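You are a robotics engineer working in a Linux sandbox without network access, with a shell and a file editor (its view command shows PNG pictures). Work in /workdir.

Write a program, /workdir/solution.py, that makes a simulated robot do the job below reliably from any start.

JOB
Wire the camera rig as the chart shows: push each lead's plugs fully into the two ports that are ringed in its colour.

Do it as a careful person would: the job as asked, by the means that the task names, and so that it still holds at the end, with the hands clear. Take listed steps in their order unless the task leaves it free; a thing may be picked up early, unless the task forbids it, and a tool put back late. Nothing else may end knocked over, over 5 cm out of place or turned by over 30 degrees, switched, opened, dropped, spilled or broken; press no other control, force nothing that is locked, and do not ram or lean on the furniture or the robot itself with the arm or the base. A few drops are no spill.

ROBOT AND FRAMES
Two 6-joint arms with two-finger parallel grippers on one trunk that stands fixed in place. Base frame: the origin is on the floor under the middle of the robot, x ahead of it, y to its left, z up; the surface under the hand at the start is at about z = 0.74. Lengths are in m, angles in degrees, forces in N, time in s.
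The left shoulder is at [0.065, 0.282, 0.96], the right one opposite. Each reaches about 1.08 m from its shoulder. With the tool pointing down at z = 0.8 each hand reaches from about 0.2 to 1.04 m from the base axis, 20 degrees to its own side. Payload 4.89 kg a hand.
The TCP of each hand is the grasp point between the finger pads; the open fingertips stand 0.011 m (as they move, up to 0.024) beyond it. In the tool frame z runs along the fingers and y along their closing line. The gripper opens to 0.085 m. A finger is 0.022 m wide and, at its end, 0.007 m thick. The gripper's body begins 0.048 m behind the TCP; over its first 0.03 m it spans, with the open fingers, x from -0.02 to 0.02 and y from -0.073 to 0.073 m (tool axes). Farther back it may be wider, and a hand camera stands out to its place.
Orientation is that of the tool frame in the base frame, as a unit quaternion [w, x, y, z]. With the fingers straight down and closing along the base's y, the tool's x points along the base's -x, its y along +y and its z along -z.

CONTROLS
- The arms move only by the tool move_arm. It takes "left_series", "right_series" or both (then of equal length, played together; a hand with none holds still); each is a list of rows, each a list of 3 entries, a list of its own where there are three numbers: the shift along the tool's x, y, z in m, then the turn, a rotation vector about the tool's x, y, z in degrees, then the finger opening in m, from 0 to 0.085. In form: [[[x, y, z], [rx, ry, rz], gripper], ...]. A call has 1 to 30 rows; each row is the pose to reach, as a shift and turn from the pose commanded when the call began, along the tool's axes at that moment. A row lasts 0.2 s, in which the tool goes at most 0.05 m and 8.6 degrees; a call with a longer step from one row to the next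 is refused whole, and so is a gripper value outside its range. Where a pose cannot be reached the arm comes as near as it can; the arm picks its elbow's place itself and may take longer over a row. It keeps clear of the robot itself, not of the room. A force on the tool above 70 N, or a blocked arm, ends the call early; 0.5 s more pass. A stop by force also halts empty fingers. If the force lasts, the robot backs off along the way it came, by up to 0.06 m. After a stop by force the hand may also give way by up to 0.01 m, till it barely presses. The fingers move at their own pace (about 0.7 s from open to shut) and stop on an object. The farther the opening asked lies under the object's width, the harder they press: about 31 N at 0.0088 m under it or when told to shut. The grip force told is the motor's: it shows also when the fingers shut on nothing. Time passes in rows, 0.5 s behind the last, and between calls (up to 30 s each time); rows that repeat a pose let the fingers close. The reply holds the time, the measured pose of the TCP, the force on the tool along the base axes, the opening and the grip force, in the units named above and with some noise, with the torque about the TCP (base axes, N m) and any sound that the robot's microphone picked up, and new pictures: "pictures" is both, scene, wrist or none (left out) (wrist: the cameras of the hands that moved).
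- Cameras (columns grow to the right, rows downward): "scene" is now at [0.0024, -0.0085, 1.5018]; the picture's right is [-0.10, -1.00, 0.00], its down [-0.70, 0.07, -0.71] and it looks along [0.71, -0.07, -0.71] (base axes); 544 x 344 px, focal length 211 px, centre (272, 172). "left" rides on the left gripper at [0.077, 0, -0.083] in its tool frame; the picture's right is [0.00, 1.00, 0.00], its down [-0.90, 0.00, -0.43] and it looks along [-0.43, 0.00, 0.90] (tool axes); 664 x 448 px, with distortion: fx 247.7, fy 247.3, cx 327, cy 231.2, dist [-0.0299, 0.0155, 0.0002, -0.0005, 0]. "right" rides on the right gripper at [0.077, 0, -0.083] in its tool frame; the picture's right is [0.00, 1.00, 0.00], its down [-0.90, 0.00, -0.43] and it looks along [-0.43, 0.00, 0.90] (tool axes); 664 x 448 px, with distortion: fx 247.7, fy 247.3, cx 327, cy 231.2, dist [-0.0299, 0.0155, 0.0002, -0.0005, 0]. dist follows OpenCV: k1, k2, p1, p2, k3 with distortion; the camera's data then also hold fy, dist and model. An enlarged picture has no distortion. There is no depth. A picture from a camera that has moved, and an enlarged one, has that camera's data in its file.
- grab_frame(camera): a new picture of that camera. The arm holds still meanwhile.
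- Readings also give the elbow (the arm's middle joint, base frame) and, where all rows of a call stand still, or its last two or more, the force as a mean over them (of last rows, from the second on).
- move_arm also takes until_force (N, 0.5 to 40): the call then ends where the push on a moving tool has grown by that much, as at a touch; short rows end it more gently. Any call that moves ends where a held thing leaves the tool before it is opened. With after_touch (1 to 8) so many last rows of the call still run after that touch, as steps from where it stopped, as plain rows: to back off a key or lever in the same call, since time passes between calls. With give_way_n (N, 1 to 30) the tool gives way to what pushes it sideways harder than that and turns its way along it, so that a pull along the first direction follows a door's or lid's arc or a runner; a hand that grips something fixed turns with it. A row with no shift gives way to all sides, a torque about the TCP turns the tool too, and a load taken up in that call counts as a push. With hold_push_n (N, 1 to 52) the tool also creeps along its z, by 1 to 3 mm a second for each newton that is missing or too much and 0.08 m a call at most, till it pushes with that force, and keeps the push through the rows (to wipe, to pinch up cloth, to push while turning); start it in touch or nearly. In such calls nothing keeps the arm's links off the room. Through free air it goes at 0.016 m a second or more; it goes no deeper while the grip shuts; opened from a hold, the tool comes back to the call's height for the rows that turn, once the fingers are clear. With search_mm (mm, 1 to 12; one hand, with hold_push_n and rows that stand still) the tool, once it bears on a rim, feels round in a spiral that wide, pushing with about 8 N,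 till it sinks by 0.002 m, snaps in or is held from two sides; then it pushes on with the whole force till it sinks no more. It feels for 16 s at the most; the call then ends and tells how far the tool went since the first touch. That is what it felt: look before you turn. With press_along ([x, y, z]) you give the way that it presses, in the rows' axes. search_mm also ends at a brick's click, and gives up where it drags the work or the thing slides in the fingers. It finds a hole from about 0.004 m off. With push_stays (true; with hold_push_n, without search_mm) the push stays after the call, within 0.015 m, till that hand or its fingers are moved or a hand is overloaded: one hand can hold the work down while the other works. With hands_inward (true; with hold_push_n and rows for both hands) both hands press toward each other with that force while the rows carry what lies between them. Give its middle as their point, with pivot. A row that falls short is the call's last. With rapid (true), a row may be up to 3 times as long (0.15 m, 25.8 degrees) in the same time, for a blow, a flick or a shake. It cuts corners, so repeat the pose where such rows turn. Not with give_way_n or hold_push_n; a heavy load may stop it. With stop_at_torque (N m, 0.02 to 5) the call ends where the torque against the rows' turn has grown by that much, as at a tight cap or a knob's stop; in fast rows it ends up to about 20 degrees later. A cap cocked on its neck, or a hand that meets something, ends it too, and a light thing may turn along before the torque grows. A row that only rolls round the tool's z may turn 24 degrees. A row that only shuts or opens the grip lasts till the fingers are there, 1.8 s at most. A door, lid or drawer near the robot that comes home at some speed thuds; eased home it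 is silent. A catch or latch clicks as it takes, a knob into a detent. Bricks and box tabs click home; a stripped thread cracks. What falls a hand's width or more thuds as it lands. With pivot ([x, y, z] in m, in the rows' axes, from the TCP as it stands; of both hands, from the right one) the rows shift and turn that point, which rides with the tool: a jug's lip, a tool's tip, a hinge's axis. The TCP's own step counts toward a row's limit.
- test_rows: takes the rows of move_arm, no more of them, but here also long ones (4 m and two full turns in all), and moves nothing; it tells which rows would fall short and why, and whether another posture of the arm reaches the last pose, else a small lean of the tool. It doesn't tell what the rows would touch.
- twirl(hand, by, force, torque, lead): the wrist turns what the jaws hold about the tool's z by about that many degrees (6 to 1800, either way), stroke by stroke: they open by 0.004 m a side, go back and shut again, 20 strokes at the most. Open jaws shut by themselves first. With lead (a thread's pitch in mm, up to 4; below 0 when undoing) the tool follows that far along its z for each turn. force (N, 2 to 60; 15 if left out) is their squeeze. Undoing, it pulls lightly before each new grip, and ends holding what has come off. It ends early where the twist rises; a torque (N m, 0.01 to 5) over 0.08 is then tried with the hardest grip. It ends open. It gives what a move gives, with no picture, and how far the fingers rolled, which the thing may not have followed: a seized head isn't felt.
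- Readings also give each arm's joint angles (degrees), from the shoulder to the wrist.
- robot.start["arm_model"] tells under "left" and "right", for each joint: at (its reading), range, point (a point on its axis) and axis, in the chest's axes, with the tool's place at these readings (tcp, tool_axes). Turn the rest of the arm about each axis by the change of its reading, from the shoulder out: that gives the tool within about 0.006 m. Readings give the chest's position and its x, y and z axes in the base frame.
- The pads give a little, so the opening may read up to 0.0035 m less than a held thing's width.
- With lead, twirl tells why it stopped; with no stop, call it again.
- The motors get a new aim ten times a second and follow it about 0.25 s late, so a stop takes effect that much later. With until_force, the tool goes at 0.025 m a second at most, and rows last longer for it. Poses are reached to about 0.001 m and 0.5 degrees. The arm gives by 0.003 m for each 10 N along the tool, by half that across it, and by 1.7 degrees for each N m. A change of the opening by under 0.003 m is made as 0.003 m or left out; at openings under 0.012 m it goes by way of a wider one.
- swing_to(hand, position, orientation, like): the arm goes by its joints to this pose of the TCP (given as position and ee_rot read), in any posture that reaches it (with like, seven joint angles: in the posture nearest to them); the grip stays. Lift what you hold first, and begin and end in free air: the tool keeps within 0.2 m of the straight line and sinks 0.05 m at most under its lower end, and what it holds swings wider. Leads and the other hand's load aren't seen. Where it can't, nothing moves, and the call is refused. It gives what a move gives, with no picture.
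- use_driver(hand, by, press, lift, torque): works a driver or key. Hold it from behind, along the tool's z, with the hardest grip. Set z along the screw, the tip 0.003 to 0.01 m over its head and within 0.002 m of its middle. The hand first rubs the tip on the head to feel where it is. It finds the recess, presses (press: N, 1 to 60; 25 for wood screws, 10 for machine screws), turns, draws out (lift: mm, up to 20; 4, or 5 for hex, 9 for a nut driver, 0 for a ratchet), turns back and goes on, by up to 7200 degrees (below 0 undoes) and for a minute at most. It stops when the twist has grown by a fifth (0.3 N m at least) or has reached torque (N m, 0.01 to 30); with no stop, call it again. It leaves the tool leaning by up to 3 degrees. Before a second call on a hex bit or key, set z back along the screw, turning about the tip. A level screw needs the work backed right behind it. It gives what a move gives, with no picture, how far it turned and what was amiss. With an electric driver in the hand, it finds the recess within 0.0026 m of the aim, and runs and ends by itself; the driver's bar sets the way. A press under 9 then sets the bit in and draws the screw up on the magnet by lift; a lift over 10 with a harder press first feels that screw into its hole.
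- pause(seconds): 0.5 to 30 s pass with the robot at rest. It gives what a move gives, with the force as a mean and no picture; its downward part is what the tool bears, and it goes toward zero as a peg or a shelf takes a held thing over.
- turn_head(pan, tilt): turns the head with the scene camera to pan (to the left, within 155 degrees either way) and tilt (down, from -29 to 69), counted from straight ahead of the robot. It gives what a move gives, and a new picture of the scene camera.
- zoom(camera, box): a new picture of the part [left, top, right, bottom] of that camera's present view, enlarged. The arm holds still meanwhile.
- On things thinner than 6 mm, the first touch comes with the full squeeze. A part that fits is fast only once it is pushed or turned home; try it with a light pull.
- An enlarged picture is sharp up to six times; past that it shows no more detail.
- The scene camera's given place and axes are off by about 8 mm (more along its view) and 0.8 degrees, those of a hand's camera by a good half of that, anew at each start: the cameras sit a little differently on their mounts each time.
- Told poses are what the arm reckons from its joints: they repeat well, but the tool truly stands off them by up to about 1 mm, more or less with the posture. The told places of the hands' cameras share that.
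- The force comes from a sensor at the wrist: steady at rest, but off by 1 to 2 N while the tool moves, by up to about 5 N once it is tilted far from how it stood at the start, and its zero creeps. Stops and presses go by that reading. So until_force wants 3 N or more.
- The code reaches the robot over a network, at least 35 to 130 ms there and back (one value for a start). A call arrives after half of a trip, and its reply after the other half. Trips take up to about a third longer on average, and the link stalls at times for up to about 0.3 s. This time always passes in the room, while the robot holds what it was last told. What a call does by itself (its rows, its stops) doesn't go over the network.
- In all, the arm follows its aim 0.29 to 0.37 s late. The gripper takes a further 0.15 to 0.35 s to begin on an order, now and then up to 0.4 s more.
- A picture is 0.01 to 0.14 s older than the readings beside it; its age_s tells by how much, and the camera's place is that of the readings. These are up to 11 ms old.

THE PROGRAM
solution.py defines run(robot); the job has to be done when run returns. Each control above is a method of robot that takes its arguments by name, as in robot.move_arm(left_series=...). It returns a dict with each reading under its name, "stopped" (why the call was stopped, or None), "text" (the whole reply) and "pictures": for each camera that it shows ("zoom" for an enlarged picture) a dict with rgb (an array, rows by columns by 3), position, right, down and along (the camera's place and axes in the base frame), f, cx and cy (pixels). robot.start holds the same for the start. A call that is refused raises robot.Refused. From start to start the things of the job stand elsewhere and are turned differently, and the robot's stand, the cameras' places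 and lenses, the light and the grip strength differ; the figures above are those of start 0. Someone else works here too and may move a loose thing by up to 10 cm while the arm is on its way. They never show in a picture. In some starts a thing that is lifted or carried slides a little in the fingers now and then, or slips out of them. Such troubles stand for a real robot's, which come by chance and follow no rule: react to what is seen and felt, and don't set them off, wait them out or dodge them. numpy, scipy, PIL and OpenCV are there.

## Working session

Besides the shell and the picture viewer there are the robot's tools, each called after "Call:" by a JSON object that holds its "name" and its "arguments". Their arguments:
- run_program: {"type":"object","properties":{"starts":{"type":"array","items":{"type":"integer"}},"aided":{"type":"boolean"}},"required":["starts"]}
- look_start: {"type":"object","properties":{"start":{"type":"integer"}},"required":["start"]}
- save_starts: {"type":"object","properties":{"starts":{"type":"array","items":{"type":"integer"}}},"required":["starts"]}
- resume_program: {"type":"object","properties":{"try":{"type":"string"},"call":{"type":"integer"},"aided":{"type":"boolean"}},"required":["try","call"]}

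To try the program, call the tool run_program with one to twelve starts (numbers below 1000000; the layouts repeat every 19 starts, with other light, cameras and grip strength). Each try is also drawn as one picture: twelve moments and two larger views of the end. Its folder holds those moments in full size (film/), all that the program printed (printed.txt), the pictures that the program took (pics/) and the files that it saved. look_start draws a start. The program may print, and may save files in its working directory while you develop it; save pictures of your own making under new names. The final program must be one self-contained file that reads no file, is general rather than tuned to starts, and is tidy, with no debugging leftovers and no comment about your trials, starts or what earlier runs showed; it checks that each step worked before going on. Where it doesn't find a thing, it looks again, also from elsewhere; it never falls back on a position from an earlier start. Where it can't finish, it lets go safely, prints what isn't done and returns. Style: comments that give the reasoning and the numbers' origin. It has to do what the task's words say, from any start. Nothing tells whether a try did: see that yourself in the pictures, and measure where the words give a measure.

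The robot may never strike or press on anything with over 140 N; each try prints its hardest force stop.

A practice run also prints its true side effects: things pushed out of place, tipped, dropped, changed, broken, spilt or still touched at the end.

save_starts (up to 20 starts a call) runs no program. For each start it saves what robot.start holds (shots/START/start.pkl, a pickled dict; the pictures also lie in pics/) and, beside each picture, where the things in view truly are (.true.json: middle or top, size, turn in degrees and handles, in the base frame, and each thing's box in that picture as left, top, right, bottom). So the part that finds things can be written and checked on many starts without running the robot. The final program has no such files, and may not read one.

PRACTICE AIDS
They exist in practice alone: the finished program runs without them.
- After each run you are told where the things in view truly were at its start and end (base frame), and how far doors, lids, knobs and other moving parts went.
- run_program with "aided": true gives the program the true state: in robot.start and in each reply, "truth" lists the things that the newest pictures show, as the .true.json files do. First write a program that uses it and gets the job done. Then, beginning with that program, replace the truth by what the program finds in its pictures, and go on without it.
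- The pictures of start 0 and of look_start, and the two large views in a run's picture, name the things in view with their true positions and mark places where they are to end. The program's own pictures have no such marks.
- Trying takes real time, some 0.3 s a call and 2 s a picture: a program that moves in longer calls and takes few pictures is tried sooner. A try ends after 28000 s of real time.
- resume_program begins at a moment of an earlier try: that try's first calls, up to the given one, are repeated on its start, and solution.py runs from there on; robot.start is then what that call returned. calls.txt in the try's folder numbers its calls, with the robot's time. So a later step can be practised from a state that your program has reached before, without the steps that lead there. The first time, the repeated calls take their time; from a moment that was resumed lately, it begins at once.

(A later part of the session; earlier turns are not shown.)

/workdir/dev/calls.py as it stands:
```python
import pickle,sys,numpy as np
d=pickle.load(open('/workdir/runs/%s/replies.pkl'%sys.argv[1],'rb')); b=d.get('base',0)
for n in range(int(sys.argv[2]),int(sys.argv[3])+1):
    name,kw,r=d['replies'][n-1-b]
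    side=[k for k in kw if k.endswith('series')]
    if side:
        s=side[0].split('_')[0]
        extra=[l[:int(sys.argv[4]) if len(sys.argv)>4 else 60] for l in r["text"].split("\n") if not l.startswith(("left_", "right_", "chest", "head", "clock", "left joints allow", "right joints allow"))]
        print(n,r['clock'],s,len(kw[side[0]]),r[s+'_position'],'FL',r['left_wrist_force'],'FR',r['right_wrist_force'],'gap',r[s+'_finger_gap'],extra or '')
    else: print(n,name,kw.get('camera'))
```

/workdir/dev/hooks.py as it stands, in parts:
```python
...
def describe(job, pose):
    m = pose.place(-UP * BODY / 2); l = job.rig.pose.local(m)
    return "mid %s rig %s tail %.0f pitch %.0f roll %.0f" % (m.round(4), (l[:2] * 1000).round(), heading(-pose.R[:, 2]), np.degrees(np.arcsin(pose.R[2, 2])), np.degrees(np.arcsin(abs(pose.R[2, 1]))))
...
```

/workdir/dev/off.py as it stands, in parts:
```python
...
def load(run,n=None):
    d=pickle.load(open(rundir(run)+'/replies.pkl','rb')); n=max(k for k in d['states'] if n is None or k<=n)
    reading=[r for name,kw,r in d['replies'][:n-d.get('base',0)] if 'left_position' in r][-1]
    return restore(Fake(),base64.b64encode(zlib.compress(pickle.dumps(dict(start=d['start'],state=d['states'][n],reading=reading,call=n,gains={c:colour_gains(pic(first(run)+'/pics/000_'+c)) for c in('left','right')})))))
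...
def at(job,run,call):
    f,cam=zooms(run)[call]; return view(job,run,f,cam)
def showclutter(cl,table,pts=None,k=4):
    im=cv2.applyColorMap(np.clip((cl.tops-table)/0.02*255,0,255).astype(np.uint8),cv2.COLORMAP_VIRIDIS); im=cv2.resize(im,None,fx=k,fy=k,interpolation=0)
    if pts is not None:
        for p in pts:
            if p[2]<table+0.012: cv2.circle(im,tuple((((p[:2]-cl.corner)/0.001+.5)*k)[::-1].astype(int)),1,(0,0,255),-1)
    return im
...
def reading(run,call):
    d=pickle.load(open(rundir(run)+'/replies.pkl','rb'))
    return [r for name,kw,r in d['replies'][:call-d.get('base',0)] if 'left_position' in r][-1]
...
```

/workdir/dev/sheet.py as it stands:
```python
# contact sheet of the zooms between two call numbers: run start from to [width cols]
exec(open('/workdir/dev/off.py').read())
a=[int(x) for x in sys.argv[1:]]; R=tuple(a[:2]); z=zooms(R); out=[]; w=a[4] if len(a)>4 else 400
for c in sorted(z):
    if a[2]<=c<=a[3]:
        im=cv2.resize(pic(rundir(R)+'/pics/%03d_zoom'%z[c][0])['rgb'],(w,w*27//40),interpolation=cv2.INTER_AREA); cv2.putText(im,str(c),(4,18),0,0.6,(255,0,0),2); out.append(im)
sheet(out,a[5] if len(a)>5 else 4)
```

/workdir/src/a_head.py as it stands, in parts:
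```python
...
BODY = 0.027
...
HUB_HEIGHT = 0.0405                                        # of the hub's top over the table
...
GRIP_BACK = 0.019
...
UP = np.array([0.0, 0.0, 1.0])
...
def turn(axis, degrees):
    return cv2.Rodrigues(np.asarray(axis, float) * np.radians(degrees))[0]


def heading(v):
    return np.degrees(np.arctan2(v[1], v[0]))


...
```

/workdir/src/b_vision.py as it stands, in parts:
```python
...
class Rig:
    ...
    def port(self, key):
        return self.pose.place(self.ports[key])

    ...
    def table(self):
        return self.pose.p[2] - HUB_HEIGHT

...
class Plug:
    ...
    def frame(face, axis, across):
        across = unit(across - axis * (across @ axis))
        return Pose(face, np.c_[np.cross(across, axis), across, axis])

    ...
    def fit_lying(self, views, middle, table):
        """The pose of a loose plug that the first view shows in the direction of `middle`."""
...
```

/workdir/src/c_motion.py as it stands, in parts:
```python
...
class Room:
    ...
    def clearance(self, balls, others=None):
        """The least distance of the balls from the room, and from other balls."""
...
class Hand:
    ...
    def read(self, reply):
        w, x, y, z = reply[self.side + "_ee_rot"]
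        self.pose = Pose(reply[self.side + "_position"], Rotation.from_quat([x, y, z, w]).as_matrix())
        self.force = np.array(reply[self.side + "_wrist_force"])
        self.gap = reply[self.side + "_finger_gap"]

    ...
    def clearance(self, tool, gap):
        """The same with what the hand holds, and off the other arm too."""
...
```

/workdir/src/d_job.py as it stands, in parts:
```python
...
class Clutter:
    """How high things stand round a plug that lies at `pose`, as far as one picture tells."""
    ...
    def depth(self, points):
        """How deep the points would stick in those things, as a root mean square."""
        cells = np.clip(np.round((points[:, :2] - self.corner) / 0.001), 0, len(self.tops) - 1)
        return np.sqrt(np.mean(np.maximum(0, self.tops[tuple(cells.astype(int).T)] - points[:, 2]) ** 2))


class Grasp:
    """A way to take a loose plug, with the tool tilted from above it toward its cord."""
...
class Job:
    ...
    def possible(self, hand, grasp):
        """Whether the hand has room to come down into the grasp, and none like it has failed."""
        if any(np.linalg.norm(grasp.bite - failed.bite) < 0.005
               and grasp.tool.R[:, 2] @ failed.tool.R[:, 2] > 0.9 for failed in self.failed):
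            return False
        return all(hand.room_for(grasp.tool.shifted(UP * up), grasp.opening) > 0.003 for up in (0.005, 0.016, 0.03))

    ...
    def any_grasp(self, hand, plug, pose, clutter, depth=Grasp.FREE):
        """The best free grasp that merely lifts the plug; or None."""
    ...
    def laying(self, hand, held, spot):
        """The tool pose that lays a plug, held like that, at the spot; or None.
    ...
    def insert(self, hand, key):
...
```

View /workdir/runs/050_start2061/film.png

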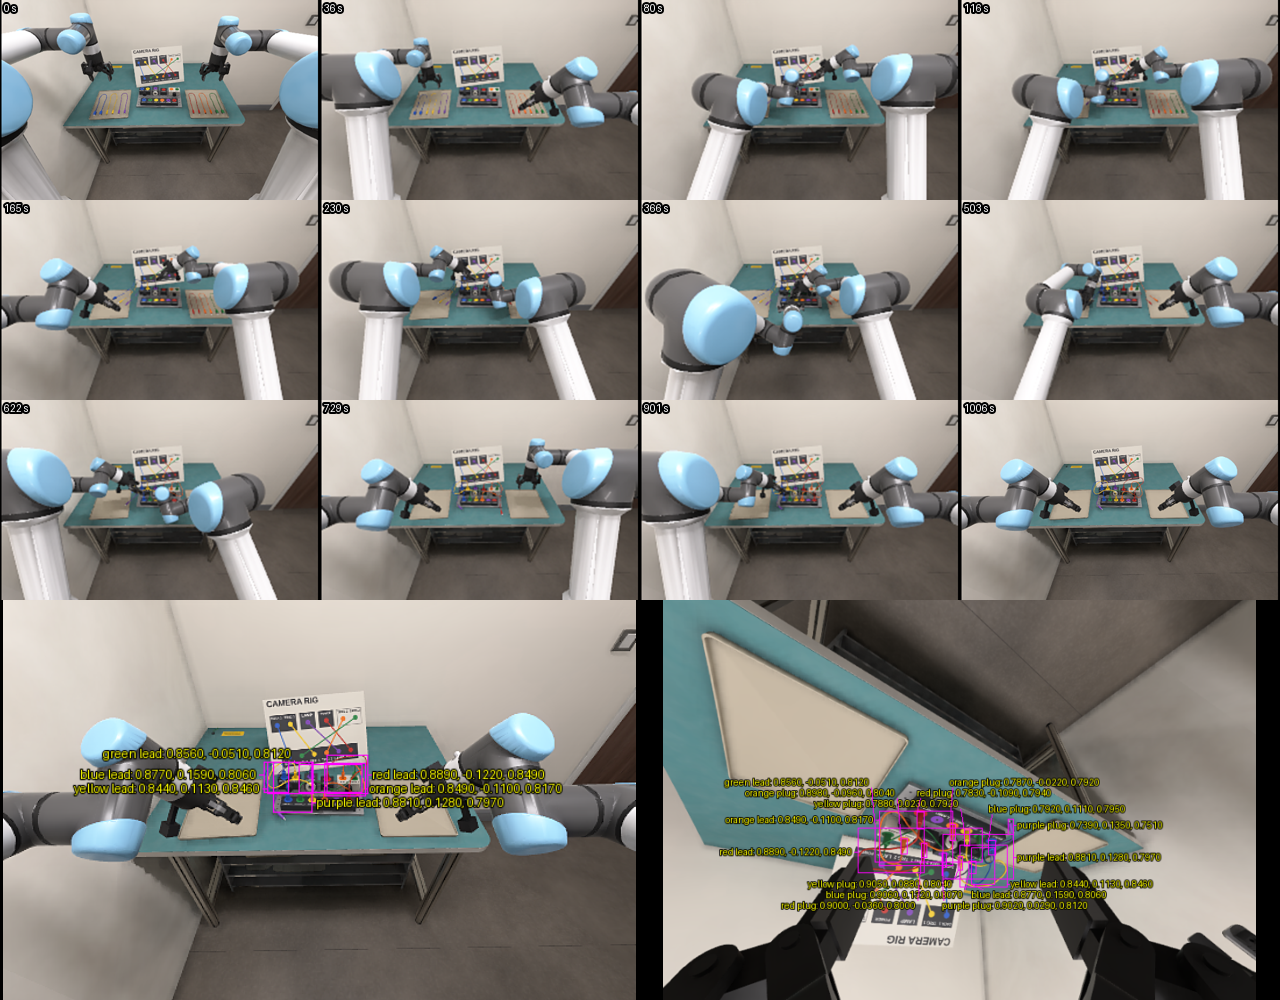

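```bash
cd /workdir && python3 dev/sheet.py 50 2061 418 470 420 4; python3 dev/calls.py 050_start2061 436 455 220; awk -F'#' '{n=$2+0; if (n>=440 && n<=452) print}' runs/050_start2061/log.txt | cut -c1-150
```

```text
436 zoom left
437 658.8 left 1 [0.7949, 0.2318, 0.8158] FL [-0.7, -0.4, 0.3] FR [-2.3, 1.0, -0.1] gap 0.0187 
438 660.2 left 3 [0.7949, 0.2309, 0.7913] FL [0.3, -1.5, 1.1] FR [-2.9, 1.1, 0.1] gap 0.0187 
439 661.9 left 5 [0.7943, 0.2312, 0.7774] FL [-0.1, -0.9, 3.0] FR [-2.6, 1.1, -0.2] gap 0.0187 ["stopped in row 5 (left hand): the force on the tool changed by as much as was asked; the commanded pose now lies on the row's line, as far along as the tool got"]
440 663.2 left 3 [0.7943, 0.2312, 0.7774] FL [0.2, -0.8, 2.6] FR [-2.6, 1.3, 0.0] gap 0.0187 ["stopped in row 3 (left hand): the force on the tool changed by as much as was asked; the commanded pose now lies on the row's line, as far along as the tool got"]
441 664.2 left 1 [0.7943, 0.2311, 0.7783] FL [0.1, -1.1, 0.7] FR [-2.5, 1.2, -0.1] gap 0.0187 
442 665.5 left 1 [0.7943, 0.2311, 0.7784] FL [0.1, -1.2, 0.8] FR [-2.7, 1.2, -0.3] gap 0.0113 
443 667.1 left 4 [0.7945, 0.231, 0.7981] FL [-0.1, -1.2, 0.7] FR [-2.5, 1.3, -0.2] gap 0.0113 
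444 zoom right
445 669.6 left 5 [0.7837, 0.2313, 0.8133] FL [-0.5, -0.8, 0.5] FR [-2.7, 1.3, -0.3] gap 0.0113 
446 671.5 left 5 [0.7736, 0.2316, 0.829] FL [-0.3, 0.2, 0.1] FR [-2.6, 1.4, -0.2] gap 0.0113 
447 673.5 left 5 [0.7629, 0.2321, 0.8438] FL [-0.9, 0.5, -1.4] FR [-2.6, 1.2, -0.3] gap 0.0113 
448 675.4 left 5 [0.7529, 0.2331, 0.8591] FL [-1.0, 1.6, -1.0] FR [-2.2, 1.2, -0.3] gap 0.0113 
449 677.2 left 5 [0.7423, 0.2331, 0.8737] FL [-1.3, 1.7, -1.8] FR [-2.7, 1.1, -0.2] gap 0.0113 
450 679.1 left 5 [0.7316, 0.2333, 0.8886] FL [-1.5, 2.4, -2.0] FR [-2.8, 1.0, -0.3] gap 0.0113 
451 687.4 left 20 [0.725, 0.0426, 0.8886] FL [-2.2, 2.1, -1.4] FR [-2.7, 1.2, -0.1] gap 0.0 ['stopped in row 13 (left hand): the held thing left the tool; the commanded pose is now the measured one']
452 688.6 left 2 [0.7249, 0.0427, 0.8899] FL [-2.2, 2.0, -1.3] FR [-2.5, 0.9, -0.3] gap 0.0 
453 689.7 left 2 [0.7249, 0.0427, 0.8899] FL [-2.2, 2.0, -1.1] FR [-2.4, 1.2, 0.1] gap 0.0 
454 692.3 left 9 [0.4898, 0.221, 1.0302] FL [-1.7, 0.8, -1.9] FR [-2.7, 1.3, -0.3] gap 0.085 
455 zoom left
 663.2 #440    call left 3 stopped in row 3 (left hand): the force on the tool changed by as much [] F [ 0.2 -0.8  2.6] gap 0.0187
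 663.2 #440 descent short 2.1 miss [-0.3  0.   2.1] z 11.6 [ 0.2 -0.8  2.6]
 667.1 #444 find 7.1 [-1. -1.  0.]
 667.1 #444 register [8] 8 rig mm/deg [0.03 1.18 0.03] nudges [-0.   0.5 -0.4  0.1  1.1  1.5]
 669.6 #445   feel 0.6
 671.5 #446   feel 1.1
 673.5 #447   feel 1.6
 675.4 #448   feel 1.2
 677.2 #449   feel 0.9
 679.1 #450   feel 0.8
 687.4 #451    call left 20 stopped in row 13 (left hand): the held thing left the tool; the comma [] F [-2.2  2.1 -1.4] gap 0.0
 687.4 #451 SETBACK the hub's purple plug the plug slipped from the fingers
```

View /workdir/dev/m1.png

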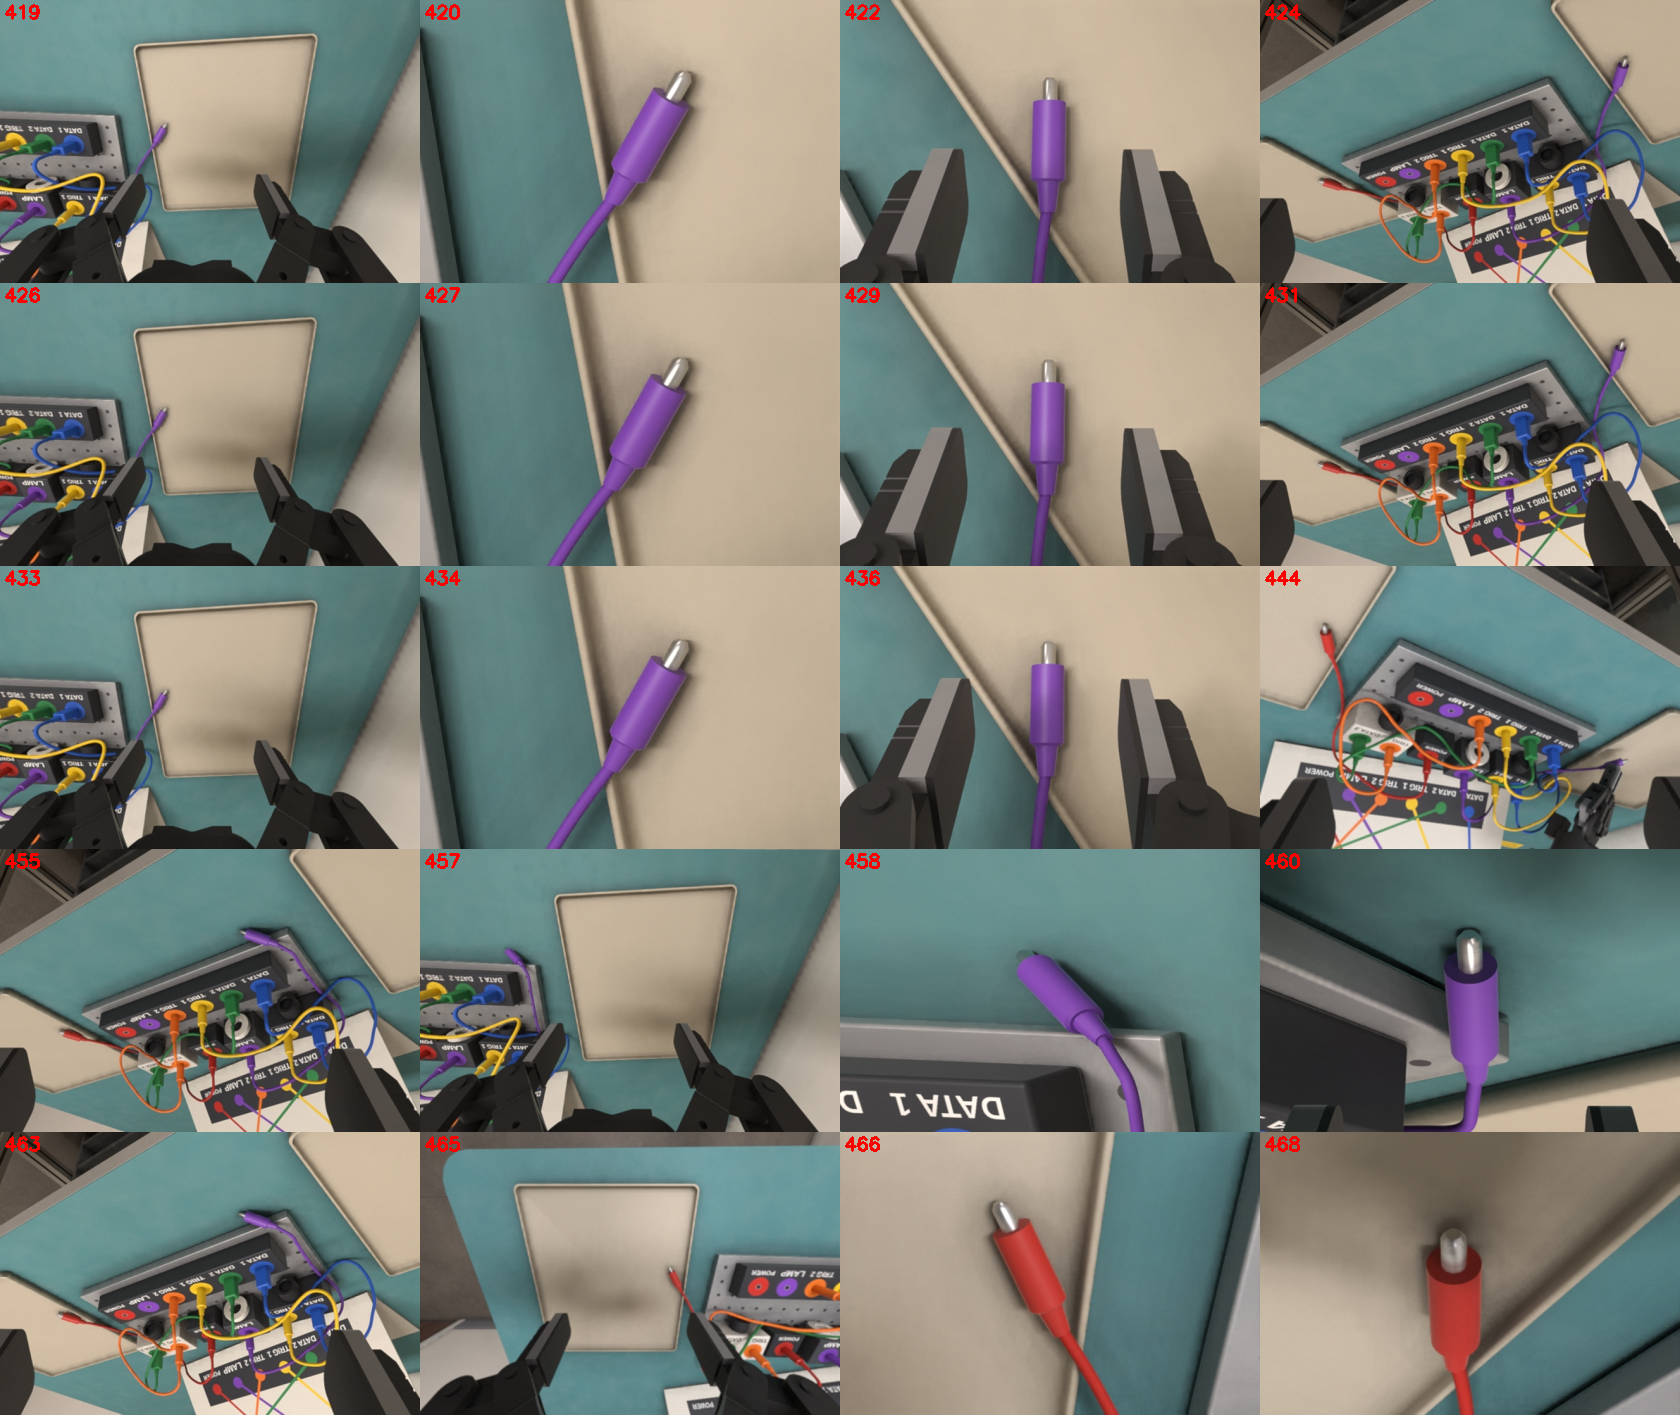

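```bash
cd /workdir && cat > /tmp/t3.py <<'EOF'
import sys; sys.path.insert(0,'/workdir/dev')
from off import *
R=(50,2061)
for cw,c1,c2,mid in ((419,420,422,[0.7845,0.2375,0.7523]),(523,524,526,[0.7392,0.1342,0.7511])):
    job=load(R,c1); hand=job.hands[0]; plug=job.plugs['purple']
    for hh in job.hands: hh.read(reading(R,c2)); hh.aim=hh.pose
    wide,v1,v2=at(job,R,cw),at(job,R,c1),at(job,R,c2)
    pose,share=plug.fit_lying([v1,v2],np.array(mid),job.rig.table()); print(describe(job,pose),share,job.room.sides)
    g=job.any_grasp(hand,plug,pose,Clutter(v1,plug,pose,job.rig.table(),0.05)); held=g.held; self=job
    clutter = Clutter(wide, plug, pose, self.rig.table(), 0.3)
    ends = [self.rig.port(end) for end in self.rig.plugged if end[0] == plug.colour]
    patch = np.array([(0, y, z) for y in np.arange(-0.024, 0.025, 0.002) for z in np.arange(-0.035, 0.02, 0.002)])
    print('      '+' '.join('%3d'%round(y*100) for y in np.arange(0.4,-0.21,-0.02)))
    for x in np.arange(0.06,-0.19,-0.02):
        row=''
        for y in np.arange(0.4,-0.21,-0.02):
            place = self.room.frame.place([x, y, 0.01 - HUB_HEIGHT])
            axis = -turn(UP, 0.65 * heading(ends[0] - place) if ends else 0)[:, 0]
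            spot = plug.frame(place + axis * BODY / 2, axis, np.cross(UP, axis))
            if self.room.clearance(np.array([[*place + UP * 0.02, 0]])) < 0.029: row+='  # '; continue
            s='d' if not 0.15 < np.linalg.norm(ends[0] - place) < 0.27 else ''
            s+='c' if clutter.depth(spot.place(patch) - UP * 0.005) >= Grasp.FREE / 2 else ''
            s+='' if self.possible(hand, Grasp(plug, spot, 45, GRIP_BACK)) else 'p'
            s+='' if self.laying(hand, held, spot) else 'l'
            row+='%4s'%(s or 'OK')
        print('%5.2f'%x,row)
    cv2.imwrite('/workdir/dev/m%d.png'%(1+(cw>500)),np.hstack([cv2.resize(showclutter(clutter,job.rig.table(),k=1)[::-1,::-1],(600,600)),cv2.resize((wide.rgb[...,::-1]*255).astype(np.uint8),(890,600))]))
EOF
python3 /tmp/t3.py
```

```text
mid [0.7845 0.2375 0.7523] rig [-12. 236.] tail -32 pitch -11 roll 0 0.9583333333333334 {'left': (array([0.8104, 0.6123, 0.7806]), array([0.0688, 0.9976, 0.    ]))}
   0.0 #416 any grasp (-20, 12, np.float64(0.0)) least depth 0.00
       40  38  36  34  32  30  28  26  24  22  20  18  16  14  12  10   8   6   4   2   0  -2  -4  -6  -8 -10 -12 -14 -16 -18 -20
 0.06   dp  dp  dp  dp  dp  dp   p   p  cp  cp  cp  #   #   #   #   #   #   #   #   #   #   #   #   #   #   #   #   #   #   #  cpl
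 0.04   dp  dp  dp  dp  dp  dp   p   p  cp  cp  cp  #   #   #   #   #   #   #   #   #   #   #   #   #   #   #   #   #   #   #  cpl
 0.02    d  dp  dp  dp  dp  dp   p   p  cp  cp  cp  #   #   #   #   #   #   #   #   #   #   #   #   #   #   #   #   #   #   #  cpl
-0.00    d   d   d   d  dp  dp  dp   p  cp  cp  cp  #   #   #   #   #   #   #   #   #   #   #   #   #   #   #   #   #   #   #  cpl
-0.02    d   d   d   d   d   d  dp   p  cp  cp  cp  #   #   #   #   #   #   #   #   #   #   #   #   #   #   #   #   #   #   # dcpl
-0.04    d   d   d   d   d   d   d   d  cp  cp  cp  #   #   #   #   #   #   #   #   #   #   #   #   #   #   #   #   #   #   #  dcp
-0.06    d   d   d   d   d   d   d   d  dc   c  cp  cp  #   #   #   #   #   #   #   #   #   #   #   #   #   #   #   #   #  dcp dcp
-0.08    d   d   d   d   d   d   d   d  dc  dc   c  cp   p   p   p   p   p   p   p  cp  cp  cp  cp  cp  cp  cp  cp  cp dcp dcp dcp
-0.10    d   d   d   d   d   d   d   d  dc  dc  dc  cp   p   p   p   p   p   p  cp  cp  cp  cp  cp  cp  cp  cp  cp dcp dcp dcp dcp
-0.12   dc  dc  dc  dc  dc  dc  dc  dc  dc  dc  dc dcp  dp   p   p   p   p   p  cp  cp  cp  cp  cp  cp  cp dcp dcp dcp dcp dcp dcp
-0.14   dc  dc  dc  dc  dc  dc  dc  dc  dc  dc  dc   d  dp  dp  dp   p   p   p  cp  cp  cp  cp  cp dcp dcp  dc  dc dcp dcp dcp dcp
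-0.16   dc  dc  dc  dc  dc  dc  dc  dc  dc  dc  dc  dc  dc  dc  dc  dc  dc  dc  dc  dc  dc  dc  dc  dc  dc  dc  dc  dc  dc  dc dcp
-0.18   dc  dc  dc  dc  dc  dc  dc  dc  dc  dc  dc  dc  dc  dc  dc  dc  dc  dc  dc  dc  dc  dc  dc  dc  dc  dc  dc  dc  dc  dc  dc
mid [0.7392 0.1342 0.7511] rig [-53. 131.] tail 53 pitch -24 roll 1 0.9642857142857143 {'left': (array([0.8104, 0.6123, 0.7806]), array([0.0688, 0.9976, 0.    ]))}
   0.0 #510 any grasp (40, 4, np.float64(0.12)) least depth 0.00
       40  38  36  34  32  30  28  26  24  22  20  18  16  14  12  10   8   6   4   2   0  -2  -4  -6  -8 -10 -12 -14 -16 -18 -20
 0.06  dpl dpl dpl dpl  dp  dp   p   p  cp  cp  cp  #   #   #   #   #   #   #   #   #   #   #   #   #   #   #   #   #   #   #  cpl
 0.04  dpl dpl dpl  dp  dp  dp   p   p  cp  cp  cp  #   #   #   #   #   #   #   #   #   #   #   #   #   #   #   #   #   #   #  cpl
 0.02   dl dpl dpl  dp  dp  dp   p   p  cp  cp  cp  #   #   #   #   #   #   #   #   #   #   #   #   #   #   #   #   #   #   #  cpl
-0.00   dl  dl  dl   d  dp  dp  dp   p  cp  cp  cp  #   #   #   #   #   #   #   #   #   #   #   #   #   #   #   #   #   #   #  cpl
-0.02   dl  dl   d   d   d   d  dp   p  cp  cp  cp  #   #   #   #   #   #   #   #   #   #   #   #   #   #   #   #   #   #   #  dcp
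-0.04   dl  dl   d   d   d   d   d   d  cp  cp  cp  #   #   #   #   #   #   #   #   #   #   #   #   #   #   #   #   #   #   #  dcp
-0.06   dl   d   d   d   d   d   d   d  dc   c cpl cpl  #   #   #   #   #   #   #   #   #   #   #   #   #   #   #   #   #  dcp dcp
-0.08   dl   d   d   d   d   d   d   d  dc  dc  cl cpl  pl cpl cpl cpl  pl  pl  pl cpl  cp  cp  cp  cp  cp  cp  cp  cp dcp dcp dcp
-0.10   dl   d   d   d   d   d   d   d  dc dcl dcl cpl  pl  pl  pl  pl  pl  pl  pl cpl  cp  cp  cp  cp  cp  cp  cp dcp dcp dcp dcp
-0.12   dc  dc  dc  dc  dc  dc  dc  dc  dc dcl dcldcpl dpl  pl  pl  pl  pl  pl cpl cpl  cp  cp  cp  cp  cp dcp dcp dcp dcp dcp dcp
-0.14   dc  dc  dc  dc  dc  dc  dc  dc dcl dcl dcl  dl dpl dpl dpl  pl  pl  pl cpl cpl  cp  cp  cp dcp dcp  dc  dc dcp dcp dcp dcp
-0.16   dc  dc  dc  dc  dc  dc  dc  dc dcl dcl dcl dcl dcl dcl dcl dcl dcl dcl dcl dcl  dc  dc  dc  dc  dc  dc  dc  dc  dc  dc dcp
-0.18   dc  dc  dc  dc  dc  dc  dc  dc dcl dcl dcl dcl dcl dcl dcl dcl dcl dcl dcl dcl  dc  dc  dc  dc  dc  dc  dc  dc  dc  dc  dc
```

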